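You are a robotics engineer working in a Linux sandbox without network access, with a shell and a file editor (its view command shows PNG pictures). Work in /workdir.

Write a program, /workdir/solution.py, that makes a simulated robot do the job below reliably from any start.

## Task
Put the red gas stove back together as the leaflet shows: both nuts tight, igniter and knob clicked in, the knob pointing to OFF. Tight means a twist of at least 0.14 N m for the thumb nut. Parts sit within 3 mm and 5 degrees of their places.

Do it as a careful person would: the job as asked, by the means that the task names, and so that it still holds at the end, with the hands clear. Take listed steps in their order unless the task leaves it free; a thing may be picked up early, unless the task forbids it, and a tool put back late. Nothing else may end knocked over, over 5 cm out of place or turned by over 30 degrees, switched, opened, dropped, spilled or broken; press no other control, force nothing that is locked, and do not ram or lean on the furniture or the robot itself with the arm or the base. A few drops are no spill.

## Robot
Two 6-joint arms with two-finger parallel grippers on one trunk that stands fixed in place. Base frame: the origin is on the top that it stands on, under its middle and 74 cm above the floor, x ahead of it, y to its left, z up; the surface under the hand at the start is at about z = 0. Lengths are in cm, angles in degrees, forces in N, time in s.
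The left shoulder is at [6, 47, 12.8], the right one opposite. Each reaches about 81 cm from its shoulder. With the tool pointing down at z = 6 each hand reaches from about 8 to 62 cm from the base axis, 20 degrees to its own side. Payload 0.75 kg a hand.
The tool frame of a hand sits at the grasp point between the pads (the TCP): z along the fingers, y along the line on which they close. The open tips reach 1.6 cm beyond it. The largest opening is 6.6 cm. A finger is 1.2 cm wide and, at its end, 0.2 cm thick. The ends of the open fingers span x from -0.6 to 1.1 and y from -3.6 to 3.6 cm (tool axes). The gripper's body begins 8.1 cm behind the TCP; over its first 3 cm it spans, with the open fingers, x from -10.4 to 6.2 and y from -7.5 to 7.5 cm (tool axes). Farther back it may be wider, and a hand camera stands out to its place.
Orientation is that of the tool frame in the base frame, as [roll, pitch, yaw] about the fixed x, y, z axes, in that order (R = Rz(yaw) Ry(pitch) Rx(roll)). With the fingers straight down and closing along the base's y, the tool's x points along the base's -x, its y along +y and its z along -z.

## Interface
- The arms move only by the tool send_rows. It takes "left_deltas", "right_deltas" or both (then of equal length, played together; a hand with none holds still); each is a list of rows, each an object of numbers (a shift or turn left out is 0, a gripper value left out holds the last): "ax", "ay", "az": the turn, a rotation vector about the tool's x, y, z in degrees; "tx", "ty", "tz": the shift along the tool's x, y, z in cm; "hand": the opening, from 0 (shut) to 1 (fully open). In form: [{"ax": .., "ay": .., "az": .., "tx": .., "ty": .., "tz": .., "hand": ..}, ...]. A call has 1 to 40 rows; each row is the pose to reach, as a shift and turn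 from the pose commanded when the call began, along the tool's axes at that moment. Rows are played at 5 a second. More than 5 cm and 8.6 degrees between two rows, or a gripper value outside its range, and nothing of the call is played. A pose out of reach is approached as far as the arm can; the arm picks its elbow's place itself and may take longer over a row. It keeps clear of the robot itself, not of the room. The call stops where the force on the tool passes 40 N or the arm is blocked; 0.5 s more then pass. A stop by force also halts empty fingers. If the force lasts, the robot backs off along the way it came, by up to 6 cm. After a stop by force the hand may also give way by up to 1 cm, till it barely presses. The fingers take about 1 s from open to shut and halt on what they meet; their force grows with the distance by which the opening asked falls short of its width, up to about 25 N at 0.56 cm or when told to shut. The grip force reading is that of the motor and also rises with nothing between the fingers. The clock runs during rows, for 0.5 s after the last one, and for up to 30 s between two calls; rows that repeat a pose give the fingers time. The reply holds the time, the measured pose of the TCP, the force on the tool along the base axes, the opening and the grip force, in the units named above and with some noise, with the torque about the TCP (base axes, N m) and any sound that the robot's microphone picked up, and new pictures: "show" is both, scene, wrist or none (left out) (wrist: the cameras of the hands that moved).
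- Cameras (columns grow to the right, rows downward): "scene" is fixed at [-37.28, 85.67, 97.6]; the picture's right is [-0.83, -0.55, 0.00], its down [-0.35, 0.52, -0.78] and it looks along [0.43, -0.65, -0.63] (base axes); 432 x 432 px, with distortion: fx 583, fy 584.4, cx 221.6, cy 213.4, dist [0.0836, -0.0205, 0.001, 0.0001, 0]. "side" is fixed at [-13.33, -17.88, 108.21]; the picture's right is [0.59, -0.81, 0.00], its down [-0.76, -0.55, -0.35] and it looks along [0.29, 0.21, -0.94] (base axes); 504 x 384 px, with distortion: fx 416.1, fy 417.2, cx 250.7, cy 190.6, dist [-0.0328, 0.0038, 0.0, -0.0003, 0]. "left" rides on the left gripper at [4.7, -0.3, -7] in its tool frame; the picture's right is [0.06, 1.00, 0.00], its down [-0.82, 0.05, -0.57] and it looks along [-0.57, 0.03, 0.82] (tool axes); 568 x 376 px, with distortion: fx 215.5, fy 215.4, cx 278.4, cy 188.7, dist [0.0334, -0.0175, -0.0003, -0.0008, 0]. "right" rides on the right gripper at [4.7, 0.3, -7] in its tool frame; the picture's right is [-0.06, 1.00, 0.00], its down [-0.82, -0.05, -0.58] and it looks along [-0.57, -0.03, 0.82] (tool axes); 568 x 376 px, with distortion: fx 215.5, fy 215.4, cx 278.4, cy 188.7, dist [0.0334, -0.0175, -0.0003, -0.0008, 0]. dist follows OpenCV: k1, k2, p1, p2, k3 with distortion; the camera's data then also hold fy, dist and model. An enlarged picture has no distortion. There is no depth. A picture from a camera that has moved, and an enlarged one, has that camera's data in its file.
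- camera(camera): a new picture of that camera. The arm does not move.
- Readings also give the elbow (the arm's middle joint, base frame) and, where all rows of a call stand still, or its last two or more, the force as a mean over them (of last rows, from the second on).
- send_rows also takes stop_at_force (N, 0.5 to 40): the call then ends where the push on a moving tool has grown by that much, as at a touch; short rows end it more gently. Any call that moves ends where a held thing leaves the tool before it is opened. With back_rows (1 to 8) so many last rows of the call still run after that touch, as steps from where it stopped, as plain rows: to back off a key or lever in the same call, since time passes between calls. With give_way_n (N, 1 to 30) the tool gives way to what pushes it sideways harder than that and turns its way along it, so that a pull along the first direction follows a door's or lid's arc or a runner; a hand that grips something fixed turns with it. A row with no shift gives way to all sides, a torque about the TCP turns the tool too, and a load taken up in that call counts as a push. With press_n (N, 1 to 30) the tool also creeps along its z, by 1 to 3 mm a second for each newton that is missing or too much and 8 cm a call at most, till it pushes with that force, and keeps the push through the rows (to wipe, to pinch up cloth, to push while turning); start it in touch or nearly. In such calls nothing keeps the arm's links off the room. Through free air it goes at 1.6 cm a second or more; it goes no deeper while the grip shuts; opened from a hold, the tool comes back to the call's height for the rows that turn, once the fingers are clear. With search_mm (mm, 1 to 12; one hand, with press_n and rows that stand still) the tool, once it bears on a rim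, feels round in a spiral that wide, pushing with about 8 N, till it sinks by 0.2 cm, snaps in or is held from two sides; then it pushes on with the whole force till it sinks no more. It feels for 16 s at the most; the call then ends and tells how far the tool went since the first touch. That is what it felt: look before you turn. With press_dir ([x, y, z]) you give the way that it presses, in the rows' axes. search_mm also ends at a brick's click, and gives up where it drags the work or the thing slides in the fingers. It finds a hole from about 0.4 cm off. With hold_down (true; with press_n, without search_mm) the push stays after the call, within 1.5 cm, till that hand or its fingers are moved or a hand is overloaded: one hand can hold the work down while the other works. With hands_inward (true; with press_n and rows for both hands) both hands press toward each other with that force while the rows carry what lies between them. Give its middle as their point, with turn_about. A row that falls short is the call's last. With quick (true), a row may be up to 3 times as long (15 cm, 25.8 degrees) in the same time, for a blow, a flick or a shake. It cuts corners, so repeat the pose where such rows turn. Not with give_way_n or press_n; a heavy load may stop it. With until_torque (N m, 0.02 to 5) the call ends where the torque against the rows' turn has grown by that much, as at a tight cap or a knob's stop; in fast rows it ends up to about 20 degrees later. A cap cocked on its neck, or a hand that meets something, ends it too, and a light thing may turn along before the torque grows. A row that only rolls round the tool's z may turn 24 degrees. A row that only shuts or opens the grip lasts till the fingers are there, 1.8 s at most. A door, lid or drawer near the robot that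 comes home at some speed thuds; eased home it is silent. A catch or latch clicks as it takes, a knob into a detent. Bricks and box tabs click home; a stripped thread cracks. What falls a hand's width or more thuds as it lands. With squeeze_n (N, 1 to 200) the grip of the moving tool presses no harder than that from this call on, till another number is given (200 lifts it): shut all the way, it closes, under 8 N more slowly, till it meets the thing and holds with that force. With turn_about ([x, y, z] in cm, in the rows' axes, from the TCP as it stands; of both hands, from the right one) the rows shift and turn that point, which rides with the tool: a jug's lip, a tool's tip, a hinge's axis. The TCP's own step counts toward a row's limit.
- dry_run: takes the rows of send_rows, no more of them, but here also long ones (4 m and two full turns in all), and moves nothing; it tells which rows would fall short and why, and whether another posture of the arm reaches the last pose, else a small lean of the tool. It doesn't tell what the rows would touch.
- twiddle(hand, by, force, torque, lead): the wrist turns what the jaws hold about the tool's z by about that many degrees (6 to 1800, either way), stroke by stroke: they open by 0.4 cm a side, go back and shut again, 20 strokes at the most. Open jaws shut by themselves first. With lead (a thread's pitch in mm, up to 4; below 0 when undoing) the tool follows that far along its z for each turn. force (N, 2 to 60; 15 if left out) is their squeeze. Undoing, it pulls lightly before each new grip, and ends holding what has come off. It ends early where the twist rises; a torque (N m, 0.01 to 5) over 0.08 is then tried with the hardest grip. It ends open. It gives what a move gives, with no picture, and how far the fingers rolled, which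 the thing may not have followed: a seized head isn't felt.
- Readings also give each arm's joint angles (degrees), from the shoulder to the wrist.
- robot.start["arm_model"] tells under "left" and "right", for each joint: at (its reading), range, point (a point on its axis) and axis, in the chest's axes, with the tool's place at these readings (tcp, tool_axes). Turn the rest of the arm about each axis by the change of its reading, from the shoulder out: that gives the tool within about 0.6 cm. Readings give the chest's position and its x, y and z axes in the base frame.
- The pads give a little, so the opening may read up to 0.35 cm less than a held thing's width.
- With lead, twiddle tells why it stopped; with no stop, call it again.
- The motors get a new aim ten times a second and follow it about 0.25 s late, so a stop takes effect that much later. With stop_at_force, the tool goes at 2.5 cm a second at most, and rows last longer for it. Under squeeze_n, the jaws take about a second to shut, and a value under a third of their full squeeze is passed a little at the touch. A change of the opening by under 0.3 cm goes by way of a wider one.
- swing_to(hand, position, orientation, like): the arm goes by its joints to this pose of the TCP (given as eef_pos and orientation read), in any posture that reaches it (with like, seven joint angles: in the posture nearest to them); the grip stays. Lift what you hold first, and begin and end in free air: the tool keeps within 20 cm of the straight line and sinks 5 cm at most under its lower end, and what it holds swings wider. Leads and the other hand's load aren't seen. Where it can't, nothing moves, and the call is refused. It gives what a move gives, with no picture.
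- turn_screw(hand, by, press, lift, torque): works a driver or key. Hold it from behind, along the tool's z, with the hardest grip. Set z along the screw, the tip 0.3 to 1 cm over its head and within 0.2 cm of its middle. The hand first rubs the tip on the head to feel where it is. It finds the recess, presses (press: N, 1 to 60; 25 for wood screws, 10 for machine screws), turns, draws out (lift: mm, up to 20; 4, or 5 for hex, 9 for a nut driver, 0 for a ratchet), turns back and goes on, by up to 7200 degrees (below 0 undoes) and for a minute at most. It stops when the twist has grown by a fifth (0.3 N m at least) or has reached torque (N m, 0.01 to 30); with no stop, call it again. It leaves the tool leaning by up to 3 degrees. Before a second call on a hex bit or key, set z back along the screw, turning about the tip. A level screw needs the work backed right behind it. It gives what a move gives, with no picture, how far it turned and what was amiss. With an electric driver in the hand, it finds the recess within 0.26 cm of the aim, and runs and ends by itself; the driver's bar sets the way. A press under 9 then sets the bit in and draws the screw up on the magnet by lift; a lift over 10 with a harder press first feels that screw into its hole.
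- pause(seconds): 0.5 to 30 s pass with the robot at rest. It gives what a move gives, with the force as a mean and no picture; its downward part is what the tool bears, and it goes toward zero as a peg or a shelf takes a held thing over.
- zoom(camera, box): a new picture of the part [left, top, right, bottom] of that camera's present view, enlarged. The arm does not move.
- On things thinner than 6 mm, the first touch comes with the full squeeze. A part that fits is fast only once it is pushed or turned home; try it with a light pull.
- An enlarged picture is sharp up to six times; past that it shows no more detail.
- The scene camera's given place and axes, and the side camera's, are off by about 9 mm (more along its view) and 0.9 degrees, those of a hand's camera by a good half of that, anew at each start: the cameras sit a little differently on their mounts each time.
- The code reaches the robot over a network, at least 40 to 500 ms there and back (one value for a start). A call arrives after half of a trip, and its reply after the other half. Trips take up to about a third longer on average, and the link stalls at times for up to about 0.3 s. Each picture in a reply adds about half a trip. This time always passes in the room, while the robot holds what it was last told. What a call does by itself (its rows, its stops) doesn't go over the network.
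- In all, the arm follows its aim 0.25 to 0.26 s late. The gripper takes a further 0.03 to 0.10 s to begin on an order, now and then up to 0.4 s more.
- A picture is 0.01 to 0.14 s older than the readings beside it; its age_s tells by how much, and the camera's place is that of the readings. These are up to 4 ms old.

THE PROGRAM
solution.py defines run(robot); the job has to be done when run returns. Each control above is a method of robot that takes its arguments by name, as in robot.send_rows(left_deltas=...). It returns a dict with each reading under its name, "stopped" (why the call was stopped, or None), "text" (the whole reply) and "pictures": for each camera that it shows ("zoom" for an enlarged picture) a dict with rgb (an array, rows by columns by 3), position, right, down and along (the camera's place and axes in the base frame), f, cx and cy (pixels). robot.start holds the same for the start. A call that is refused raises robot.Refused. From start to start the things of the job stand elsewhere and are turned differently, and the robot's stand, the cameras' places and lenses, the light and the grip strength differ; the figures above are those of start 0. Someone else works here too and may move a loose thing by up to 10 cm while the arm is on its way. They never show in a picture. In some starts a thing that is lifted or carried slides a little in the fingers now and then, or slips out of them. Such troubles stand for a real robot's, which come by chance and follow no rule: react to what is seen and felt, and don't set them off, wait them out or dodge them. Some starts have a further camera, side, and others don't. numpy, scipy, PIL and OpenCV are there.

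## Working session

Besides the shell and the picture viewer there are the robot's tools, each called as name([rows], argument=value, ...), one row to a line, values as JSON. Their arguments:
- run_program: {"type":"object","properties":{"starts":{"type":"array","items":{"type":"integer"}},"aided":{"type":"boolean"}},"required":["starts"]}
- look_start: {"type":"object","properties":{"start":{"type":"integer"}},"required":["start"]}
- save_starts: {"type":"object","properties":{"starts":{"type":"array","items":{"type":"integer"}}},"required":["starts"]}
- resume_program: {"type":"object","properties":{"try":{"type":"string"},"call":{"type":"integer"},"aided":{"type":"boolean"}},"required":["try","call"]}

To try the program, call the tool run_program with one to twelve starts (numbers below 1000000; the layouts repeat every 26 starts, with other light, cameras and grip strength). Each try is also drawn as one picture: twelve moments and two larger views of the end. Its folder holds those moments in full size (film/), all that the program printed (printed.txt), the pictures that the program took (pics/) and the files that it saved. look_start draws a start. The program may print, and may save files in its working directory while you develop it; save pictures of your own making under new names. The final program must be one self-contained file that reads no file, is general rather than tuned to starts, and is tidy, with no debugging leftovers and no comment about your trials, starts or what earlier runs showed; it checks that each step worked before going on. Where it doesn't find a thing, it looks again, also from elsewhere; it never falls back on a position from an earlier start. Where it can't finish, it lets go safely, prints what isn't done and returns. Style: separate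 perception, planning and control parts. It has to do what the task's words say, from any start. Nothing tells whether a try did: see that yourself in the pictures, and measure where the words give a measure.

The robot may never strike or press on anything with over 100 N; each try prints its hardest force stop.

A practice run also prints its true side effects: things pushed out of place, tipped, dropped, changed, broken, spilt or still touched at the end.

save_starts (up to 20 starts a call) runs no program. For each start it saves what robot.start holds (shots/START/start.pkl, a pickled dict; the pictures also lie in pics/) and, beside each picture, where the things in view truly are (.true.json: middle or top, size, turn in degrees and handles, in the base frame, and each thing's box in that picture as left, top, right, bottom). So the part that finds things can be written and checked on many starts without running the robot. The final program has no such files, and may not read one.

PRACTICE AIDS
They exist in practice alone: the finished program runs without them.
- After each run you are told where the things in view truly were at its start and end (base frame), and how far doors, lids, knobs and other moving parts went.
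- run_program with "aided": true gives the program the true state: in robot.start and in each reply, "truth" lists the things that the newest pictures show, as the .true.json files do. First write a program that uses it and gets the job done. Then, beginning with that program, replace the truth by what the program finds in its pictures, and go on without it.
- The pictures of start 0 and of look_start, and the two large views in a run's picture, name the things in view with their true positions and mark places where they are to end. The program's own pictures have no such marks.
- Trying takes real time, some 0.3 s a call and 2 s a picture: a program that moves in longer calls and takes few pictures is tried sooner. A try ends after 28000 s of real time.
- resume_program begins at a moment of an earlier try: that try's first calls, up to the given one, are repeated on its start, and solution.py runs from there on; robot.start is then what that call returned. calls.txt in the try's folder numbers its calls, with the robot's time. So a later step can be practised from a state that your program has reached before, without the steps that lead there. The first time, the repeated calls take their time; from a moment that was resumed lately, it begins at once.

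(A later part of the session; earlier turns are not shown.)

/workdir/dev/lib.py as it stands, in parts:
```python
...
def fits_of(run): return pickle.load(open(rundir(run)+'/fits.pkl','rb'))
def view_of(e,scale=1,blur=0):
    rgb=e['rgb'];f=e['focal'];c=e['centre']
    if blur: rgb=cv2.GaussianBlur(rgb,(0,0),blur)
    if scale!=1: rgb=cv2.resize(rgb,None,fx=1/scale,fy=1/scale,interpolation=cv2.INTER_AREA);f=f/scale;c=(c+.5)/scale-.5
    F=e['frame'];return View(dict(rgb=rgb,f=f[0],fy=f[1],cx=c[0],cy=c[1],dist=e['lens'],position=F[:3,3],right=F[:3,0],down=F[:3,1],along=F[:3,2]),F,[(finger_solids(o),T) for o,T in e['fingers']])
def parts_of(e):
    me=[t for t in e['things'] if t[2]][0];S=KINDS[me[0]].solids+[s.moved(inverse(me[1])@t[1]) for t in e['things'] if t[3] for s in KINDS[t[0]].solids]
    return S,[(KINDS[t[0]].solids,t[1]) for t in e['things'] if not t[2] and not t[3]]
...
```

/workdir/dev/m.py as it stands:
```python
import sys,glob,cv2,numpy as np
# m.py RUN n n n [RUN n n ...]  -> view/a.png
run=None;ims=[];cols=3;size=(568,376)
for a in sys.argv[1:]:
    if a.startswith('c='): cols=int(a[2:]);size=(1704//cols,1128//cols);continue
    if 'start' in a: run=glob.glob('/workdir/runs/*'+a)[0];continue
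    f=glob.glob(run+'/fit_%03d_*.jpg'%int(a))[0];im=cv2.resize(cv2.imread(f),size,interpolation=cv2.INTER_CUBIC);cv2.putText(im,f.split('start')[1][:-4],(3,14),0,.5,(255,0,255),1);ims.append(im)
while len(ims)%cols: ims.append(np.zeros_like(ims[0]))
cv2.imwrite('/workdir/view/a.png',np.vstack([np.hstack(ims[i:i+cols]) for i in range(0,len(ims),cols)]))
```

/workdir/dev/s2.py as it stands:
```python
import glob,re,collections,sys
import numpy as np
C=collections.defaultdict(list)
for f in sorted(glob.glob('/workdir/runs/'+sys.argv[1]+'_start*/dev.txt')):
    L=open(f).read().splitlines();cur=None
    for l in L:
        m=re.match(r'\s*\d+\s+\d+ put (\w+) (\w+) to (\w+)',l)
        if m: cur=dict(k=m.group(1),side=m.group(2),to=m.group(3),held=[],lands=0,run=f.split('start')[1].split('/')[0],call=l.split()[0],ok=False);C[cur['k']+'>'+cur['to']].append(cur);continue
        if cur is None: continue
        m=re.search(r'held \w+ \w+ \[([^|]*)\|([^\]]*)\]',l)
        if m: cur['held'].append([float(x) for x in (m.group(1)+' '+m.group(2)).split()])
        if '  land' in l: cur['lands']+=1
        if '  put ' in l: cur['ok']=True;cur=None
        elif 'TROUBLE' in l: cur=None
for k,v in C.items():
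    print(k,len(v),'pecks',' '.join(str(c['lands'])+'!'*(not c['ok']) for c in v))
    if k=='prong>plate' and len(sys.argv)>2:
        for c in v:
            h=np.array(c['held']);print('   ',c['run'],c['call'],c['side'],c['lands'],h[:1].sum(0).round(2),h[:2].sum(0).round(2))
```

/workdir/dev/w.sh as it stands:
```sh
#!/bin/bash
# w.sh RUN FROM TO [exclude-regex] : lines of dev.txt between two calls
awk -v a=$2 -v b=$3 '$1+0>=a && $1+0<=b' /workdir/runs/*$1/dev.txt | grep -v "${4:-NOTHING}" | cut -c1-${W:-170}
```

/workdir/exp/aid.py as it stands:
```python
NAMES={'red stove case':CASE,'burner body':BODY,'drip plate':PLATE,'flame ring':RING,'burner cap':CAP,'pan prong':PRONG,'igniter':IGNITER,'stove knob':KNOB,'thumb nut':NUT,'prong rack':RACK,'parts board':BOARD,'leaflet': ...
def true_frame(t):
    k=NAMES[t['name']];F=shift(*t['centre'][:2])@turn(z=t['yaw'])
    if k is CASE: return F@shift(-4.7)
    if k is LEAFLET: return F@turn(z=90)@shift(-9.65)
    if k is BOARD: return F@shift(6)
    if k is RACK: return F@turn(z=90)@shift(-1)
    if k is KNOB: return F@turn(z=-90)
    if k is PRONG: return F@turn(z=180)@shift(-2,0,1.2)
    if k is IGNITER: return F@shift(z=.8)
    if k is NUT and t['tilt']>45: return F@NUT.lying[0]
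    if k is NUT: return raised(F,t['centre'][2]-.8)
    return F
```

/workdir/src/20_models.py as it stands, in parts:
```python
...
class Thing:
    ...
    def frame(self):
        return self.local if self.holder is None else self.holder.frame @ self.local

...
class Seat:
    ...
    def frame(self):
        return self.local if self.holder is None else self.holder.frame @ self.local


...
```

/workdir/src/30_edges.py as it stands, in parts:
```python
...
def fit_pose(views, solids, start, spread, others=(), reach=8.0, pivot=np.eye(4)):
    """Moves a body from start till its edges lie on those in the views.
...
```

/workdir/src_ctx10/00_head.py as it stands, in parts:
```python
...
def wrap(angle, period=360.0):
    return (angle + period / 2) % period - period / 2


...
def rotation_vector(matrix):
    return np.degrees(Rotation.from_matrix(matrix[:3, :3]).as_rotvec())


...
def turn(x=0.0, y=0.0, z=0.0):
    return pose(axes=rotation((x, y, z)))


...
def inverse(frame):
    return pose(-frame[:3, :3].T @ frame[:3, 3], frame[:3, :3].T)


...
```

```bash
cd /workdir && cat src/30_edges.py && grep -n "body" runs/026_start224/dev.txt | cut -c1-170 | head -40
```

```text
# ======================================================================================
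# Perception: fitting a solid's edges to pictures
# ======================================================================================

class View:
    """A picture, the pose of its camera (x right, y down, z along), the fingers in it and the table's tone."""

    def __init__(self, picture, frame=None, fingers=(), table=None):
        self.fingers, self.table, self.shares = list(fingers), table, None
        self.rgb = np.ascontiguousarray(picture['rgb'])
        self.smooth = cv2.GaussianBlur(self.rgb.astype(np.float32), (0, 0), 0.6)
        self.size = np.array(self.rgb.shape[1::-1])
        self.focal = np.array([picture['f'], picture.get('fy', picture['f'])], float)
        self.enlarged = self.focal[0] > 450
        self.centre = np.array([picture['cx'], picture['cy']], float)
        self.lens = np.asarray(picture.get('dist', np.zeros(5)), float)
        left, _, right = np.linalg.svd(np.c_[picture['right'], picture['down'], picture['along']])
        self.read_frame = pose(picture['position'], left @ right)
        self.frame = self.read_frame if frame is None else frame

    def carry(self, change):
        """Moves the camera and the fingers along with the things that they show."""
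        self.frame, self.fingers = change @ self.frame, [(solids, change @ tool) for solids, tool in self.fingers]

    def distort(self, flat):
        k1, k2, p1, p2, k3 = self.lens
        x, y = flat[..., 0], flat[..., 1]
        square = np.minimum(x * x + y * y, 3.0)
        gain = 1 + square * (k1 + square * (k2 + square * k3))
        return np.stack([x * gain + 2 * p1 * x * y + p2 * (square + 2 * x * x),
                         y * gain + 2 * p2 * x * y + p1 * (square + 2 * y * y)], -1)

    def project(self, points):
        local = apply(inverse(self.frame), points)
        flat = np.where(local[..., 2:] > 0.5, local[..., :2] / np.maximum(local[..., 2:], 0.5), 99.0)
        return self.distort(flat) * self.focal + self.centre

    def rays(self, pixels):
        wanted = (np.asarray(pixels, float) - self.centre) / self.focal
        flat = wanted.copy()
        for _ in range(6):
            flat += wanted - self.distort(flat)
        return unit(np.concatenate([flat, np.ones_like(flat[..., :1])], -1)) @ self.frame[:3, :3].T

    def on_plane(self, pixels, height):
        """Where the rays through these pixels meet the level plane at that height."""
        rays, eye = self.rays(pixels), self.frame[:3, 3]
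        return eye + rays * ((height - eye[2]) / np.minimum(rays[..., 2:], -1e-3))

    def holds(self, pixels, margin=0.0):
        return ((pixels >= margin) & (pixels <= self.size - 1 - margin)).all(-1)

    def colours(self, pixels):
        """Colours at a two-dimensional array of pixels."""
        return cv2.remap(self.smooth, pixels.astype(np.float32), None, cv2.INTER_CUBIC,
                         borderMode=cv2.BORDER_REPLICATE)


def tone(colours):
    """Brightness and two hues on a logarithmic scale, so that differences ignore exposure."""
    red, green, blue = np.moveaxis(np.log(np.maximum(colours, 0) + 20.0), -1, 0)
    return np.stack([(red + green + blue) / 3, red - green, green - blue], -1)


class Trace:
    """The visible edges of one body in one view, with the colour step expected across each."""

    def __init__(self, view, solids, frame, others, spacing=5.0):
        self.view = view
        eye = view.frame[:3, 3]
        local_eye = apply(inverse(frame), eye)
        scale = np.median([distance(solid.centre, local_eye) for solid in solids]) / view.focal[0]
        self.step = spacing * scale
        pieces = [piece for solid in solids if solid.traced for piece in solid.outline(local_eye, self.step)]
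        sharp, tangents, points = (np.concatenate(column) for column in zip(*pieces))
        index = np.flatnonzero(view.holds(view.project(apply(frame, sharp)), 4))
        world = apply(frame, sharp[index])
        pixels = view.project(world)
        along = unit(view.project(world + 0.01 * tangents[index] @ frame[:3, :3].T) - pixels)
        across = np.c_[-along[:, 1], along[:, 0]]
        rays = np.concatenate([unit(world - eye), view.rays(pixels + 1.3 * across),
                               view.rays(pixels - 1.3 * across)])
        depth, paint, normal, owner = (np.split(column, 3) for column in
                                       cast_rays([(solids, frame), *view.fingers, *others], eye, rays))
        keep = depth[0] > np.linalg.norm(world - eye, axis=1) - 0.06
        keep &= (owner[1] == 0) | (owner[2] == 0)
        keep &= (paint[1] != paint[2]) | (np.abs(normal[1] - normal[2])[:, 2] > 0.4)
        keep &= ~(np.isin(paint[1], DARK) & np.isin(paint[2], DARK))
        sides = [tone(PAINT_COLOURS[paint[n]] * (0.5 + 0.5 * np.clip(normal[n][:, 2:], 0, 1))) for n in (1, 2)]
        self.index = index[keep]
        self.points, self.tangents = points[self.index], tangents[self.index]
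        self.expected = (sides[0] - sides[1])[keep]
        self.open_minded = (np.isin(paint[1], FICKLE) | np.isin(paint[2], FICKLE))[keep]

    def search(self, frame, reach):
        """Looks across each edge for colour steps, and rates how well each fits the expected one."""
        world = apply(frame, self.points)
        self.anchor = self.view.project(world)
        along = unit(self.view.project(world + 0.01 * self.tangents @ frame[:3, :3].T) - self.anchor)
        self.across = np.c_[-along[:, 1], along[:, 0]]
        offsets = np.arange(-reach - 2.5, reach + 2.6, 0.5)
        line = self.anchor[:, None] + offsets[:, None] * self.across[:, None]
        profile = sum(self.view.colours(line + side * along[:, None]) for side in (-1.2, 0, 1.2)) / 3
        slope = np.linalg.norm(profile[:, 2:] - profile[:, :-2], axis=2)[:, 2:-2]
        before, peak, after = slope[:, :-2], slope[:, 1:-1], slope[:, 2:]
        tones = tone(profile)
        step = tones[:, 8:] - tones[:, :-8]
        expected = self.expected[:, None]
        share = (step[..., 1:] * expected[..., 1:]).sum(2) / ((expected[..., 1:] ** 2).sum(2) + 1e-3)
        hue_error = np.linalg.norm(step[..., 1:] - np.clip(share, 0.45, 1.8)[..., None] * expected[..., 1:], axis=2)
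        hue_error /= 0.2 + 0.25 * np.linalg.norm(expected[..., 1:], axis=2) + 0.15 * np.abs(step[..., 0])
        light = step[..., 0] * np.sign(expected[..., 0])
        light_error = np.maximum(0.6 * np.abs(expected[..., 0]) - 0.2 - light, 0) / 0.35
        likeness = np.where(self.open_minded[:, None], 0.7, np.exp(-hue_error ** 2 - light_error ** 2))
        strength = np.tanh(np.linalg.norm(step, axis=2) / 0.35) * np.tanh(np.maximum(peak - 2.5, 0) / 12)
        is_peak = (peak >= before) & (peak > after) & self.view.holds(line[:, 4:-4], 2)
        self.merit = np.where(is_peak, likeness * strength, 0)
        self.offsets = offsets[4:-4] + 0.25 * (before - after) / np.minimum(before - 2 * peak + after, -1e-6)

    def position(self, frame):
        return ((self.view.project(apply(frame, self.points)) - self.anchor) * self.across).sum(1)

    def match(self, frame, width):
        """For each point the offset to the likeliest step near it, and that step's weight."""
        gaps = self.offsets - self.position(frame)[:, None]
        weights = self.merit / (1 + (gaps / width) ** 2) ** 2
        rows, best = np.arange(len(gaps)), weights.argmax(1)
        return np.where(weights[rows, best] > 0, gaps[rows, best], 0), weights[rows, best]


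@dataclass
class Fit:
    frame: np.ndarray
    support: float
    points: int
    information: np.ndarray
    traces: list = field(default_factory=list)


def fit_pose(views, solids, start, spread, others=(), reach=8.0, pivot=np.eye(4)):
    """Moves a body from start till its edges lie on those in the views.

    spread is the doubt about start: shifts along and turns about the axes of the body's pivot frame.
    Support is the share of its visible edges that the pictures bear out.
    """
    prior = np.diag(1 / np.asarray(spread, float) ** 2)
    back = inverse(pivot)

    def placed(vector):
        return start @ pivot @ from_vector(vector) @ back

    state, information, traces = np.zeros(6), prior, []
    stages = [reach / 2 ** n for n in range(8) if reach / 2 ** n > 3.5] + [3.0, 2.0]
    for stage in stages:
        traces = [Trace(view, solids, placed(state), others) for view in views]
        traces = [trace for trace in traces if len(trace.points) > 3]
        if not traces:
            return Fit(start, 0.0, 0, prior)
        slopes = []
        for trace in traces:
            trace.search(placed(state), np.ceil(stage))
            slopes.append(np.stack([trace.position(placed(state + 0.01 * axis)) / 0.01 for axis in np.eye(6)], 1))
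        slopes = np.concatenate(slopes)
        for width in np.geomspace(stage, max(stage / 3, 0.8), 5):
            gaps, weights = map(np.concatenate, zip(*(trace.match(placed(state), width) for trace in traces)))
            weighted = slopes.T * weights
            information = weighted @ slopes + prior
            state = state + np.linalg.solve(information, weighted @ gaps - prior @ state)
    found = np.concatenate([trace.match(placed(state), 1.5)[1] for trace in traces]) > 0.15
    return Fit(placed(state), float(found.mean()), len(found), information, traces)


17:  21    78   rivals body 16 0.31(18,36,0.0,y31,t0) 0.27(18,36,0.0,y172,t0) 0.26(18,36,0.0,y62,t0)
25:  28   126 stove [-0.02 -1.04 -0.00|-0.0 0.0 -0.0] leaflet 0.6/1 plate 0.2/-0 rack 0.2/0 board 0.1/1 body 0.1/-33!! ring 0.2/-0 cap 0.0/0 knob 0.2/-2 nut 0.1/-0 nut 0.
46:  43   189 reach_for body left lean 0 cost 0.4 to stove
47:  46   201   fit 8 body  0.53/193 [0.03 0.01 -0.05|-0.0 -0.0 -4.2] z -0.05
49:  48   204   fit 9 body  0.59/221 [0.01 -0.01 0.03|-0.0 -0.0 -0.7] z -0.02
51:  50   209   lift body width 5.47
52:  50   209 put body left to stove
54:  51   217   fit 11 body  0.55/236 [-0.04 -0.08 0.06|-0.7 0.3 -2.0] z 6.09
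55:  51   217   held body True [-0.03 0.00 -0.06|-0.3 -0.7 2.0]
57:  52   223   fit 13 body  0.70/230 [-0.02 0.06 0.02|0.8 0.3 2.7] z 3.97
58:  52   223   held body True [0.00 -0.00 -0.02|0.7 0.4 -2.7]
65:  65   254   fit 17 body x2 0.45/825 [0.16 -0.04 -0.01|1.9 0.1 -1.4] z 2.58
66:  65   254   misfit body 0.21 2.4
67:  65   254   release body True [-0.00 -0.00 0.00|0.0 0.0 -179.9] TRUE [0.1 0.1 5. ] foot 2.6 yaw 151 tilt 0 (mine [-0. -0.  5.] y-180 t0)
327: 397  1359 reach_for ring left lean 0 cost 0.7 to body
333: 403  1380 put ring left to body
```

```bash
cd /workdir && python3 dev/m.py 026_start224 8 9 11 13 16 17 && cat src/35_find.py | head -175
```

```text
# ======================================================================================
# Perception: finding things by their colours
# ======================================================================================

# For each paint its tone less the table's, and how far that varies.
TONES = {
    'table': ((-0.1, 0.0, 0.0), (0.5, 0.07, 0.07)), 'red': ((-0.85, 1.3, 0.4), (0.6, 0.3, 0.25)),
    'steel': ((0.0, 0.23, 0.19), (0.4, 0.08, 0.09)), 'cast': ((-0.4, 0.21, 0.17), (0.45, 0.08, 0.09)),
    'floor': ((-0.95, 0.44, 0.43), (0.35, 0.17, 0.15)), 'black': ((-1.25, 0.25, 0.23), (0.42, 0.15, 0.2)),
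    'wood': ((-0.4, 0.46, 0.77), (0.4, 0.09, 0.2)), 'white': ((0.1, 0.23, 0.17), (0.5, 0.15, 0.1)),
}


def table_tone(pictures):
    """The tone of the table top: the bluest wide surface in these pictures."""
    tones = np.concatenate([tone(picture['rgb'][:180:4, ::4].astype(float)).reshape(-1, 3) for picture in pictures])
    blueness = -tones[:, 1:].sum(1)
    return np.median(tones[np.abs(blueness - np.percentile(blueness, 88)) < 0.05], axis=0)


def paint_shares(view, pixels):
    """How well each paint matches at these pixels, from 0 to 1."""
    column, row = np.moveaxis(np.clip(np.rint(pixels), 0, view.size - 1).astype(int), -1, 0)
    tones = tone(view.smooth[row, column]) - view.table
    shares = np.full((*tones.shape[:-1], len(PAINTS)), 0.5, np.float32)
    for name, (mean, spread) in TONES.items():
        likeness = 1.6 * np.exp(-0.5 * (((tones - mean) / spread) ** 2).sum(-1))
        shares[..., PAINT_NAMES.index(name)] = np.minimum(likeness, 1)
    yellowness = tones[..., 2] - 1.2 * np.maximum(tones[..., 1], 0.3)
    shares[..., BRASS] = shares[..., POLISHED] = np.clip((yellowness - 0.25) / 0.3, 0, 1)
    return shares


def pixel_grid(low, high, step):
    return np.stack(np.meshgrid(*(np.arange(a, b, step) for a, b in zip(low, high))), -1)


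class Chart:
    """What paint the views show over a level grid, at any height, where nothing known is in the way."""

    def __init__(self, views, known, middle, half, step):
        self.step, self.layers, self.sources = step, {}, []
        self.cells = pixel_grid(np.subtract(middle, half), np.add(middle, half), step)
        for view in views:
            pixels = pixel_grid((1.5, 1.5), view.size + 2, 4)
            depth, _, _, owner = cast_rays([*view.fingers, *known], view.frame[:3, 3], view.rays(pixels).reshape(-1, 3))
            hidden = np.where(owner >= 0, depth, np.inf).reshape(pixels.shape[:2]).astype(np.float32)
            if view.shares is None:
                view.shares = paint_shares(view, pixel_grid((0, 0), view.size, 1))
            self.sources.append((view, view.shares, cv2.erode(hidden, np.ones((3, 3)))))

    def layer(self, height):
        if height not in self.layers:
            points = np.dstack([self.cells, np.full(self.cells.shape[:2], height)])
            total = np.full((*points.shape[:2], 1), 1e-12, np.float32)
            sums = total * np.r_[0.6, np.full(len(PAINTS) - 1, 0.15)].astype(np.float32)
            for view, shares, hidden in self.sources:
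                pixels = view.project(points)
                seen = np.nonzero(view.holds(pixels, 1))
                column, row = np.rint(pixels[seen]).astype(int).T
                span = np.linalg.norm(points[seen] - view.frame[:3, 3], axis=1)
                free = hidden[row // 4, column // 4] > span + 3
                weight = (free * ((view.frame[2, 3] - height) / span ** 3) ** 2)[:, None]
                total[seen] += weight
                sums[seen] += weight * shares[row, column]
            self.layers[height] = np.ascontiguousarray(np.moveaxis(sums / total, 2, 0))
        return self.layers[height]

    def mean(self, points, paints):
        """For each cell, how well these points match their paints when their origin lies on it."""
        rows, columns = self.cells.shape[:2]
        total = np.zeros((rows, columns), np.float32)
        for (x, y), z, paint in zip(np.rint(points[:, :2] / self.step).astype(int), points[:, 2], paints):
            if abs(x) < columns and abs(y) < rows:
                part = self.layer(float(np.rint(z / 0.8) * 0.8))[paint]
                total[max(-y, 0):rows - max(y, 0), max(-x, 0):columns - max(x, 0)] += (
                    part[max(y, 0):rows + min(y, 0), max(x, 0):columns + min(x, 0)])
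        return total / len(points)

    def candidates(self, solids, rest, yaws, period, count, grounds=('table',)):
        """The poses at which a body that rests like this, with these paints round it, matches best."""
        skin = apply(rest, np.concatenate([solid.skin(1.0) for solid in solids]))
        low, high = skin.min(0)[:2], skin.max(0)[:2]
        step = np.sqrt(np.prod(high - low)) / 11
        gap = 0.6 + 0.25 * min(np.ptp(skin[:, 2]), 6)
        flat = pixel_grid(low - gap - 2 * step, high + gap + 2 * step, step)
        ground, eye = np.c_[flat.reshape(-1, 2), np.full(flat.size // 2, skin[:, 2].min())], 1e4 * UP
        rays = unit(ground - eye)
        depth, paint, _, owner = cast_rays([(solids, rest)], eye, rays)
        tops = eye + depth[:, None] * rays
        inside = np.flatnonzero((owner == 0) & (tops[:, 2] < 10))
        away = step * cv2.distanceTransform((owner < 0).reshape(flat.shape[:2]).astype(np.uint8), cv2.DIST_L2, 5)
        outside = np.flatnonzero((away > gap) & (away < gap + 1.5 * step))
        outside = outside[::len(outside) // 40 + 1]

        def score(spin):
            setting = sum(self.mean(apply(spin, ground[outside]), np.full(len(outside), PAINT_NAMES.index(name)))
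                          for name in grounds)
            return self.mean(apply(spin, tops[inside]), paint[inside]) * np.minimum(setting, 1) ** 2

        scores, found = np.array([score(turn(z=yaw)) for yaw in yaws]), []
        for _ in range(count):
            best = np.unravel_index(scores.argmax(), scores.shape)
            place = self.cells[best[1:]]
            found.append(shift(*place) @ turn(z=yaws[best[0]]) @ rest)
            near = np.linalg.norm(self.cells - place, axis=2) < max(4 * step, 2.0)
            alike = np.abs(wrap(np.subtract(yaws, yaws[best[0]]), period or 360)) < 35
            scores[alike[:, None, None] & near] = 0
        return found


def coverage(view, solids, frame, others):
    """How many pixels a body covers in a view, and how well they match its paints."""
    corners = view.project(apply(frame, np.concatenate([solid.skin(3.0) for solid in solids])))
    low, high = np.clip([corners.min(0), corners.max(0)], 0, view.size - 1)
    if (high - low).min() < 2:
        return 0.0, 0.0
    step = max(np.sqrt(np.prod(high - low)) / 30, 1)
    pixels = pixel_grid(low, high, step).reshape(-1, 2)
    _, paint, _, owner = cast_rays([(solids, frame), *view.fingers, *others], view.frame[:3, 3], view.rays(pixels))
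    own = np.flatnonzero(owner == 0)
    if len(own) < 4:
        return 0.0, 0.0
    return len(own) * step ** 2, float(paint_shares(view, pixels[own])[np.arange(len(own)), paint[own]].mean())


def verify(views, solids, start, known, reach=6.0):
    """Fits a body that lies on the table in the two views that show most of it; rates it from 0 to 1."""
    views = sorted(views, key=lambda view: -coverage(view, solids, start, known)[0])[:2]
    lying = pose(axes=start[:3, :3].T)
    fit = fit_pose(views, solids, start, (1, 1, 0.1, 0.3, 0.3, 10), known, reach, pivot=lying)
    areas, shares = np.array([coverage(view, solids, fit.frame, known) for view in views]).T
    return fit.support * (areas @ shares) / (areas.sum() + 20), fit.frame


def brass_spot(view, point, radius):
    """The middle of the brass that shows round a point, in pixels."""
    middle, span = view.project(point), radius * view.focal[0] / distance(view.frame[:3, 3], point)
    pixels = pixel_grid((0, 0), view.size, 4)
    brass = paint_shares(view, pixels)[..., BRASS] + 1e-6
    for reach in (1.6, 1.2, 1.0, 1.0):
        near = np.linalg.norm(pixels - middle, axis=2) < reach * span
        middle = np.average(pixels[near], 0, brass[near]) if near.any() else middle
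    return middle


def nut_likeness(view, place):
    """For each way in which a nut may rest, how well its outline and its hole match the brass at this place."""
    def disc(width):
        return cv2.getStructuringElement(cv2.MORPH_ELLIPSE, (width, width))

    eye, middle = view.frame[:3, 3], view.project(place)
    span = 2.3 * view.focal[0] / distance(eye, place)
    pixels = pixel_grid(middle - span, middle + span, span / 30)
    inside, rays = view.holds(pixels), view.rays(pixels).reshape(-1, 3)
    brass = inside * cv2.morphologyEx(paint_shares(view, pixels)[..., BRASS], cv2.MORPH_CLOSE, disc(15))
    light = cv2.GaussianBlur(tone(view.colours(pixels))[..., 0], (0, 0), 1.2)
    dark = cv2.morphologyEx(light, cv2.MORPH_BLACKHAT, disc(13)) * cv2.erode(brass, disc(5))
    likeness = []
    for rest in NUT_RESTS:
        _, paint, _, owner = cast_rays([(NUT.solids, pose(place - apply(rest, KNURL)) @ rest)], eye, rays)
        paint = np.where(owner == 0, paint, 0).reshape(inside.shape)
        offset = np.subtract(center_of_mass(brass + 1e-9), center_of_mass((paint > 0) * inside + 1e-9))
        paint = np.roll(paint, np.rint(offset).astype(int), (0, 1)) * inside
        common = np.minimum(paint > 0, brass).sum() + 3 * (dark[(paint > 0) & (paint != BRASS)] - 0.2).sum()
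        likeness.append(common / (np.maximum(paint > 0, brass).sum() + 1))
    return np.array(likeness)
```

View /workdir/view/a.png

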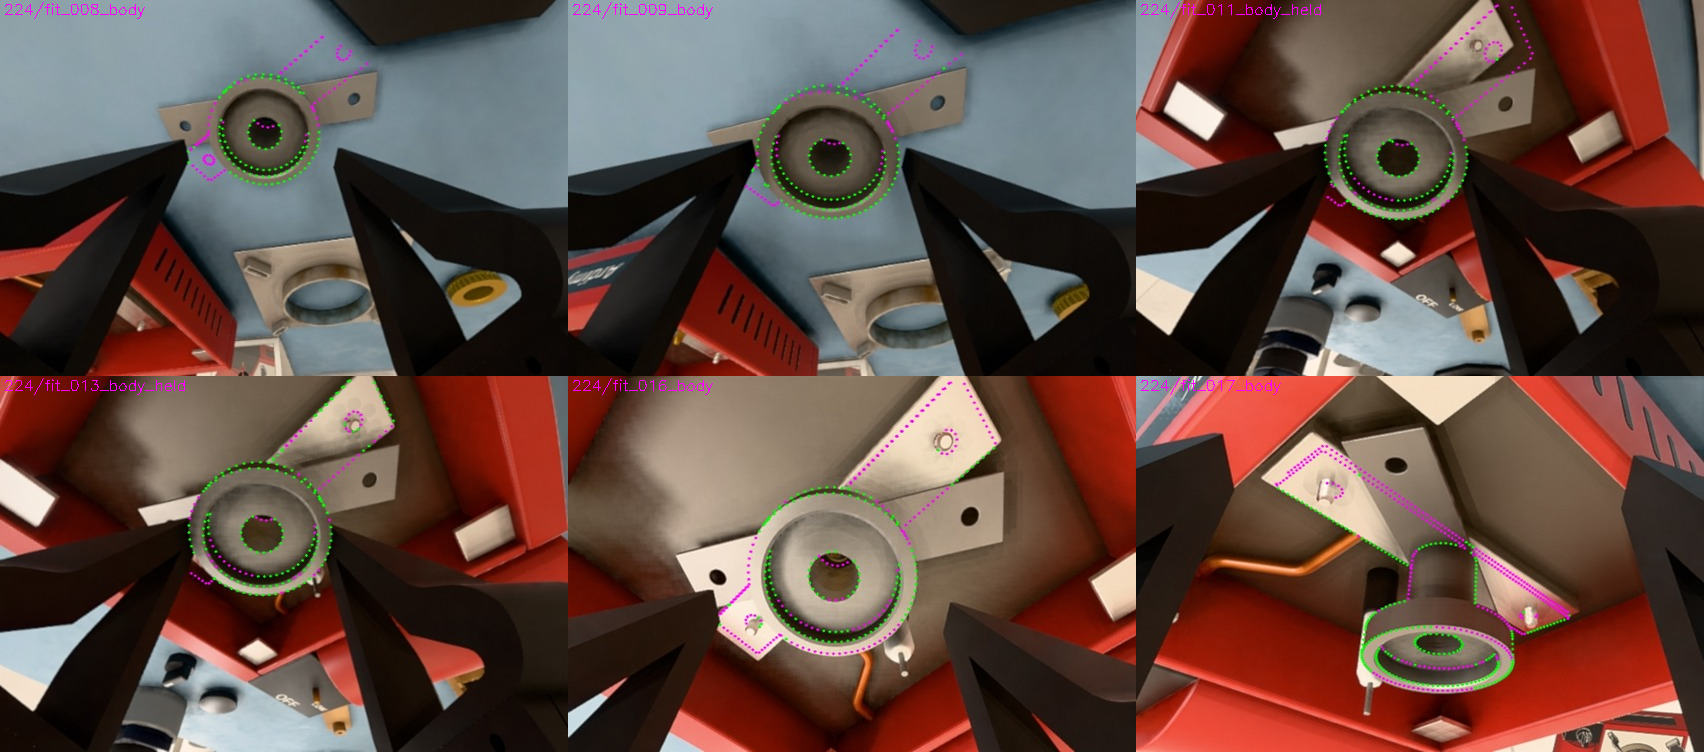

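```bash
cd /workdir && cp -r src src_ctx11 && cd dev && cat > b1.py <<'EOF'
from lib import *
import time
rows=[]
for run in sorted(glob.glob('/workdir/runs/02[2456]_start*')):
    try: F=fits_of(run.split('/')[-1])
    except Exception as e: continue
    for e in F:
        if e['name'].split('_')[0] not in sys.argv[1:]: continue
        V=[view_of(e)];S,O=parts_of(e);sp=(.2,.2,.1,1,1,3)
        f=fit_pose(V,S,e['fit'],sp,O,4);t=time.time()
        R=[fit_pose(V,S,f.frame@turn(z=a),sp,O,10) for a in range(12,180,12)]
        R=[r for r in R if abs(wrap(rotation_vector(inverse(f.frame)@r.frame)[2],180))>6]
        r=max(R,key=lambda r:r.support*np.sqrt(r.points))
        rows.append((f.support,r.support-f.support))
        if r.support>f.support-0.03 or f.support<.6: print(run[-12:],e['n'],e['name'],'%.2f/%d rival %.2f/%d at %.0f'%(f.support,f.points,r.support,r.points,rotation_vector(inverse(f.frame)@r.frame)[2]),'%.1fs'%(time.time()-t))
rows=np.array(rows);print(len(rows),np.percentile(rows,[0,5,25,50,75,95,100],axis=0).round(2).T)
EOF
(OMP_NUM_THREADS=1 timeout 560 python3 b1.py body > /tmp/b_body.txt 2>&1 &) ; OMP_NUM_THREADS=1 timeout 560 python3 b1.py knob > /tmp/b_knob.txt 2>&1; sleep 20; cat /tmp/b_body.txt | tail -50; echo; tail -60 /tmp/b_knob.txt
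```

```text
024_start216 196 knob 0.54/92 rival 0.68/75 at 162 1.7s
026_start225 185 knob 0.63/84 rival 1.00/75 at 164 1.7s
026_start226 159 knob 0.69/68 rival 0.73/70 at 166 1.5s
222 [[ 0.54  0.77  0.87  0.91  0.93  1.    1.  ]
 [-0.85 -0.7  -0.66 -0.47 -0.36 -0.18  0.37]]
```

```bash
cd /workdir && grep -n "knob" runs/026_start225/dev.txt | cut -c1-170 | tail -14; grep -n "knob" runs/024_start216/dev.txt | cut -c1-170 | tail -14; python3 dev/m.py 026_start225 185 186 188 024_start216 196 197 026_start226 159; sleep 200; cat /tmp/b_body.txt
```

```text
443: 517  1475 reach_for knob right lean 0 cost 0.7 to stove
444: 518  1478   fit 186 knob  0.99/77 [0.02 -0.02 -0.04|0.1 -0.0 -17.6] z -0.18
446: 518  1478 reach_for knob right lean 0 cost 0.7 to stove
447: 519  1485   fit 187 knob  1.00/93 [-0.17 -0.01 0.03|0.1 -0.0 -0.9] z -0.14
449: 524  1492   fit 188 knob  0.85/290 [0.02 0.00 0.10|0.2 -0.2 0.4] z -0.05
451: 526  1496   lift knob width 1.09
452: 526  1496 put knob right to stove
454: 528  1506   fit 190 knob  0.95/172 [-0.09 0.03 0.06|0.1 1.3 -0.1] z 11.16
455: 528  1506   held knob True [0.05 0.02 -0.06|0.1 1.3 0.1]
457: 530  1510   fit 192 knob  0.93/163 [-0.01 0.00 0.02|0.0 0.2 -0.0] z 8.12
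458: 530  1510   held knob True [0.01 -0.00 -0.02|-0.0 0.2 0.0]
464: 540  1549   fit 194 knob  0.95/165 [-0.03 0.01 0.06|0.5 0.9 -0.1] z 8.10
465: 540  1549   held knob True [-0.01 -0.00 -0.06|-0.3 1.0 0.1]
472: 548  1581   release knob True [0.00 -0.00 0.00|-0.0 0.0 0.2] TRUE [14.9 -7.3  8.1] foot 6.6 yaw 0 tilt 2 (mine [14.9 -7.3  8.1] y-90 t3)
473: 529  1619 reach_for knob right lean 0 cost 0.5 to stove
474: 530  1628   fit 196 knob  0.56/91 [0.17 -0.25 -0.07|-0.1 -0.0 -42.6] z -0.07
476: 530  1628 reach_for knob right lean 0 cost 0.7 to stove
477: 531  1632   fit 197 knob  0.99/107 [0.00 -0.06 -0.06|0.1 -0.1 -19.4] z -0.13
479: 531  1632 reach_for knob right lean 0 cost 0.7 to stove
480: 532  1639   fit 198 knob  0.97/74 [-0.07 0.05 0.02|0.0 -0.1 0.7] z -0.11
482: 539  1650   fit 199 knob  0.79/210 [0.03 -0.01 0.05|-0.1 -0.2 -0.6] z -0.06
484: 541  1654   lift knob width 1.11
485: 541  1654 put knob right to stove
487: 543  1659   fit 201 knob  0.91/91 [0.02 -0.02 0.03|0.0 -1.1 -0.1] z 11.25
488: 543  1659   held knob True [-0.02 0.02 -0.02|-0.0 1.1 0.1]
490: 545  1663   fit 203 knob  0.94/82 [-0.02 0.00 -0.02|0.0 -0.0 0.0] z 8.02
491: 545  1663   held knob True [-0.02 -0.00 0.02|0.0 0.0 -0.0]
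497: 552  1678   release knob True [0.00 0.00 0.00|-0.0 -0.0 0.2] TRUE [14.7 -7.2  8. ] foot 6.6 yaw 0 tilt 0 (mine [14.9 -7.2  8.1] y-90 t1)
```

View /workdir/view/a.png

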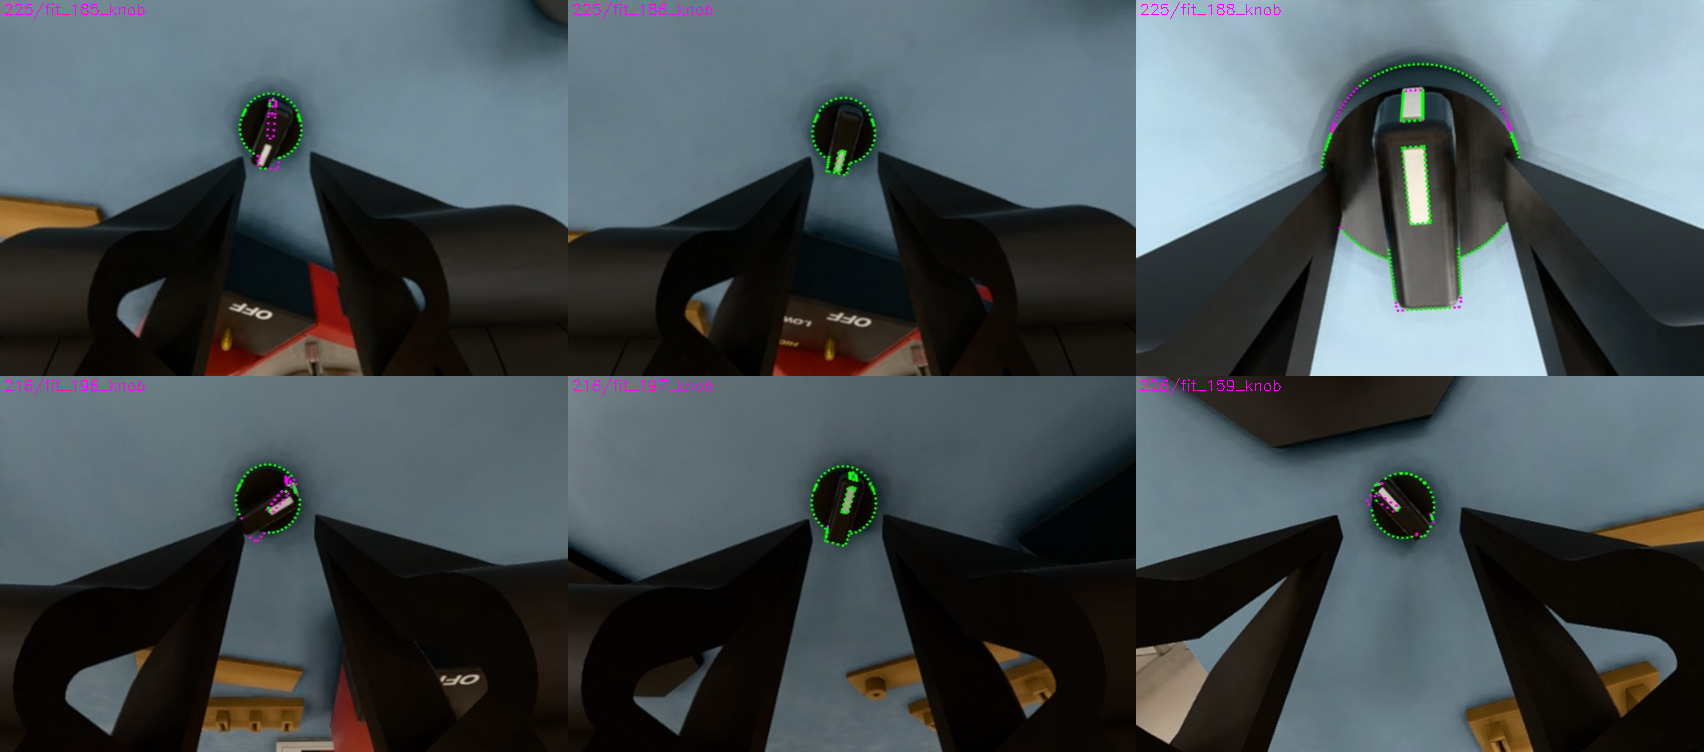

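```bash
cd /workdir/dev && cat /tmp/b_body.txt; pgrep -fa b1.py; sed -i "s#runs/02\[2456\]_start\*#runs/02[46]_start*#; s#f=fit_pose(V,S,e\['fit'\],sp,O,4);t=time.time()#f=fit_pose(V,S,e['fit'],sp,O,4);t=time.time()\n        if f.support>.85: rows.append((f.support,-1));continue#; s#'%.1fs'%(time.time()-t))#'%.1fs'%(time.time()-t),flush=True)#" b1.py; OMP_NUM_THREADS=1 timeout 560 python3 b1.py body 2>&1 | tail -40
```

```text
024_start208 8 body 0.04/213 rival 0.05/216 at 34 1.8s
024_start216 10 body 0.05/215 rival 0.08/195 at 60 2.0s
024_start221 15 body_held 0.64/238 rival 0.63/215 at 131 2.8s
026_start223 13 body_held 0.67/223 rival 0.64/216 at 172 2.6s
026_start223 16 body 0.74/298 rival 0.72/261 at 131 2.8s
026_start224 8 body 0.47/215 rival 0.94/215 at 152 1.9s
026_start224 9 body 0.55/238 rival 0.93/242 at 153 2.0s
026_start224 11 body_held 0.55/237 rival 0.89/245 at 154 2.7s
026_start224 13 body_held 0.71/231 rival 0.82/247 at 151 2.7s
026_start224 16 body 0.56/325 rival 0.89/323 at 151 3.0s
026_start224 17 body 0.47/502 rival 0.75/460 at 154 3.4s
026_start233 17 body 0.72/377 rival 0.69/332 at 169 3.5s
125 [[ 0.04  0.57  0.75  0.81  0.88  0.93  0.95]
 [-1.   -1.   -1.   -0.19 -0.08  0.03  0.47]]
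```

```bash
cd /workdir && tail -32 runs/026_start234/dev.txt | cut -c1-200; grep -l "heard: pop" runs/0*/dev.txt; grep -h "heard" runs/02[2-6]*/dev.txt | grep -o "heard: [a-z]*" | sort | uniq -c
```

```text
 503  1355   fit 170 plate  0.80/205 [-0.02 -0.04 0.01|0.0 -0.0 0.0] z 6.04
 504  1355   fit 171 prong  0.97/166 [0.01 0.02 -0.02|0.2 -0.1 -0.0] z 7.84
 504  1355   held prong True [-0.01 0.00 0.02|-0.1 -0.2 0.1]
 504  1355   settle [-0.11 -0.05 -0.10]
 508  1363   land [-0.04 0.02 -0.07]
 511  1368   sink [-0.06 -0.08 0.10][-1.0, -4.1, -1.3]
 511  1368   put [] lean 1
 513  1372   fit 172 stove  0.76/692 [-0.03 -0.03 -0.01|0.3 0.0 -0.1] z -0.00
 515  1382   fit 173 stove  0.74/731 [-0.06 -0.03 0.01|-0.0 0.0 0.1] z 0.00
 516  1382   fit 175 prong x2 0.83/296 [-0.10 -0.12 -0.03|-0.0 0.2 0.1] z 6.27
 516  1382   misfit prong 0.15 0.2
 516  1382   release prong True [0.00 0.00 0.00|-0.0 -0.0 0.0] TRUE [5.8 5.8 8.5] foot 6.3 yaw 45 tilt 0 (mine [5.8 5.6 8.4] y-135 t0)
 516  1382 reach_for knob right lean 0 cost 0.6 to stove
 517  1398   fit 176 knob  0.97/76 [0.04 -0.13 -0.05|0.0 -0.1 -14.8] z -0.05
 521  1405   settle [-0.05 -0.02 -0.00]
 522  1405   fit 177 knob  0.85/193 [-0.01 -0.01 0.06|0.1 -0.1 -0.0] z 0.01
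 522  1405   reach_for True
 524  1409   lift knob width 1.09
 524  1409 put knob right to stove
 525  1418   fit 178 stove  0.77/289 [-0.02 -0.02 0.02|0.3 -0.2 -0.1] z 0.02
 526  1418   fit 179 knob  0.91/94 [-0.01 -0.04 0.01|0.1 -0.3 -0.2] z 10.59
 526  1418   held knob True [0.04 0.02 -0.01|0.3 -0.1 0.1]
 527  1422   fit 180 stove  0.82/238 [-0.01 -0.02 0.03|0.2 -0.1 0.1] z 0.05
 528  1422   fit 181 knob  0.91/93 [-0.00 -0.04 0.02|-0.6 -0.0 -0.0] z 8.57
 528  1422   held knob True [0.02 -0.00 -0.02|0.1 0.6 0.0]
 529  1424   settle [0.04 -0.02 0.01]
 531  1428   land [0.01 0.04 -0.25]
 532  1430   !! right None heard: snap w 1.09 at [13.7  7.3  9.8]
 533  1431   !! right None heard: pop w 1.09 at [13.7  7.3  9.9]
 534  1432   sink [0.04 0.09 0.14][0.7, 6.8, 3.8]
 534  1432   put ['heard: snap', 'heard: pop'] lean 0
 536  1436   release knob True [0.00 0.00 -0.00|0.0 0.0 -0.1] TRUE [14.8 -7.2  8.2] foot 6.8 yaw 0 tilt 0 (mine [14.9 -7.2  8.1] y-90 t0)
runs/026_start234/dev.txt
      2 heard: pop
    132 heard: snap
```

```bash
cd /workdir && grep -n "put plate\|TROUBLE\|release plate" runs/026_start222/dev.txt | cut -c1-170; python3 dev/s2.py 026 | cut -c1-200; a=$(grep "put plate" runs/026_start222/dev.txt | head -1 | awk '{print $1}'); W=120 dev/w.sh 026_start222 $a $((a+110)) "settle\|held plate" | head -70
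```

```text
225: 277   743 put plate left to stove
285: 346   880 TROUBLE Trouble the drip plate does not go into its place 
287: 347   882 put plate left to table [33. 24.] t0
297: 353   900   release plate True [-0.02 -0.01 0.00|0.0 0.0 -0.1] TRUE [ 8.3 28.7  1. ] foot 0.0 yaw -94 tilt 0 (mine [ 8.4 28.8  0.9] y176 t0)
305: 360   914 put plate left to stove
322: 376   957   release plate False [0.25 -0.12 0.33|-1.9 2.0 89.7] TRUE [ 0.1 -0.1  7.3] foot 6.0 yaw -91 tilt 2 (mine [ 0.3 -0.1  7.3] y90 t2)
330: 383   990 put plate right to stove
346: 394  1015   release plate True [-0.00 -0.00 0.00|0.0 0.0 -89.8] TRUE [0.2 0.  7. ] foot 6.0 yaw -90 tilt 0 (mine [0. 0. 7.] y-90 t1)
511: 536  1430 TROUBLE Trouble stopped in row 3 (right hand): it sank and bears again, or is held from two sides 
igniter>stove 12 pecks 1 1 1 1 1 1 1 1 1! 1 1 1
body>stove 12 pecks 1 1 1 1 1 1 1 1 1 1 1 1
nut>stove 25 pecks 1 1 1 1 1 1 1 1 1 1 1 1 1 1 1 1 1 1 1 1 1 1 0! 1 1
plate>stove 15 pecks 8! 1 1 1 1 1 2 1 2 1 1 0! 1 1 1
plate>table 1 pecks 1
ring>body 12 pecks 1 1 1 1 1 1 1 1 1 1 1 1
cap>ring 12 pecks 1 1 5 1 1 1 1 1 1 1 1 1
prong>plate 65 pecks 1 1 1 1 1 1 2 1 1 1 1 1 1 1 1 1 1 1 1 1 1 1 1 1 1 1 1 1 1 1 1 1 1 1 1 1 1 1 1 1 1 1 1 1 1 1 1 1 1 1 1 1 1 1 1 1 1 1 1 2 1 1 1 1 1
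knob>stove 12 pecks 1! 1 1 2! 1 1 1 1! 1 2! 1 1
nut>table 14 pecks 0! 0! 1 1 1 1 1 1 1 1 1 1 1 1
knob>table 1 pecks 1
 277   743   lift plate width 0.27
 277   743 put plate left to stove
 278   749   fit 76 stove  0.75/256 [0.05 -0.04 -0.05|0.4 0.3 0.7] z 0.07
 278   749   fit 77 plate  0.68/180 [-0.03 0.03 -0.09|-0.2 0.7 0.4] z 10.19
 279   752   fit 78 stove  0.77/309 [0.10 -0.01 -0.04|0.5 -0.1 0.1] z 0.03
 279   752   fit 79 plate  0.67/180 [-0.00 -0.01 0.01|0.0 0.0 -0.1] z 6.68
 282   759   land [-0.07 -0.01 0.14]
 284   763   sink [-0.07 -0.02 0.43][3.5, -13.6, 9.3]
 285   765   press 5 z 6.36 
 287   767   fit 80 stove  0.74/321 [-0.00 -0.00 -0.01|0.5 0.0 -0.0] z 0.02
 287   767   fit 81 plate  0.65/182 [0.02 -0.05 0.01|-1.7 -0.5 -0.1] z 6.69
 290   778   land [-0.07 -0.00 0.18]
 292   782   sink [-0.04 -0.09 0.48][1.5, -6.7, 4.4]
 293   784   press 5 z 6.41 
 295   787   fit 82 stove  0.76/295 [0.03 -0.02 0.01|0.5 -0.2 -0.0] z 0.03
 295   787   fit 83 plate  0.67/183 [0.01 -0.04 -0.00|-1.4 -0.4 -0.1] z 6.81
 299   796   land [0.04 -0.03 0.44]
 301   800   sink [0.04 -0.16 0.73][3.4, -11.8, 6.3]
 302   802   press 5 z 6.67 
 304   804   fit 84 stove  0.76/302 [-0.06 0.04 0.03|0.6 0.2 -0.3] z 0.06
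 304   804   fit 85 plate  0.65/183 [-0.01 0.02 0.01|0.5 0.1 0.2] z 6.98
 307   811   land [-0.19 -0.05 0.27]
 309   814   sink [-0.20 -0.06 0.42][1.2, -2.9, 2.6]
 310   816   press 5 z 6.39 
 312   819   fit 86 stove  0.77/304 [0.05 -0.02 -0.01|0.6 -0.0 0.4] z 0.05
 312   819   fit 87 plate  0.66/183 [0.01 -0.04 -0.01|-1.7 -0.4 0.1] z 7.01
 316   826   land [-0.02 -0.03 0.09]
 318   830   sink [-0.01 0.03 0.39][-1.0, 5.5, -2.3]
 319   832   press 5 z 6.38 
 321   835   fit 88 stove  0.78/306 [0.00 -0.00 -0.06|0.5 -0.1 -0.0] z -0.01
 321   835   fit 89 plate  0.65/185 [-0.00 0.00 -0.00|-0.2 -0.1 0.1] z 6.96
 322   838   land [0.01 -0.06 0.39]
 325   843   sink [0.04 -0.09 0.51][-4.4, 18.6, -5.9]
 326   845   press 5 z 6.23 
 328   848   fit 90 stove  0.77/291 [-0.01 -0.00 0.03|0.5 -0.1 -0.0] z 0.02
 328   848   fit 91 plate  0.67/183 [0.01 -0.00 0.03|-0.5 -0.4 0.1] z 7.15
 330   852   land [-0.03 -0.11 0.61]
 332   856   sink [0.01 -0.29 0.90][-3.9, 15.7, -5.2]
 333   858   press 5 z 6.64 
 335   861   fit 92 stove  0.76/310 [-0.02 0.01 0.02|0.5 0.1 -0.0] z 0.04
 335   861   fit 93 plate  0.66/184 [-0.00 0.02 0.02|0.7 0.2 0.1] z 7.71
 342   873   land [-0.01 -0.01 0.26]
 344   877   sink [0.07 -0.13 0.56][3.9, -13.7, 8.8]
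 345   879   press 5 z 6.52 
 346   880 TROUBLE Trouble the drip plate does not go into its place 
 346   880 empty_hand plate TRUE [ 0.4 -0.1  7.6] foot 6.0 yaw -89 tilt 3 (mine [ 0.4 -0.1  7.5] y180 t0)
 347   882 put plate left to table [33. 24.] t0
 348   890   fit 94 plate  0.64/184 [0.01 -0.05 -0.01|-1.4 -0.1 -0.0] z 2.70
 349   892   fit 95 plate  0.64/184 [-0.00 0.00 0.00|0.0 0.0 0.0] z 0.72
 351   896   land [-0.00 0.02 -0.00]
 351   896   sink [-0.00 0.02 -0.00][0.6, 1.0, -2.9]
 351   896   put [] lean 6
 353   900   fit 96 plate  0.84/233 [0.02 0.01 0.00|0.1 -0.2 0.0] z 0.16
 353   900   release plate True [-0.02 -0.01 0.00|0.0 0.0 -0.1] TRUE [ 8.3 28.7  1. ] foot 0.0 yaw -94 tilt 0 (mine [ 8.
 353   900   empty_hand True
 353   900 reach_for plate left lean 0 cost 0.5 to stove
 354   904   fit 97 plate  0.77/210 [-0.01 -0.00 0.03|-0.1 -0.1 0.1] z 0.20
 358   910   fit 98 plate  0.67/178 [0.03 0.02 -0.01|0.0 -0.2 0.2] z 0.19
 358   910   reach_for True
 360   914   lift plate width 0.21
 360   914 put plate left to stove
 361   921   fit 99 stove  0.75/289 [-0.09 0.03 0.04|0.5 0.3 -0.7] z 0.09
 361   921   fit 100 plate  0.70/156 [-0.12 0.13 -0.02|0.3 -0.5 -1.7] z 10.52
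 362   926   fit 101 stove  0.77/266 [0.04 -0.00 0.04|0.4 0.4 0.1] z 0.13
 362   926   fit 102 plate  0.78/153 [0.00 0.00 0.00|-0.0 0.1 -0.1] z 6.69
 369   938   land [0.02 -0.05 -0.10]
 371   941   sink [0.07 -0.15 0.18][5.0, -8.4, 3.6]
 372   943   press 5 z 6.21 
 372   943   put [] lean 1
 374   946   fit 103 stove  0.71/319 [-0.02 -0.00 -0.00|0.5 0.2 0.1] z 0.13
```

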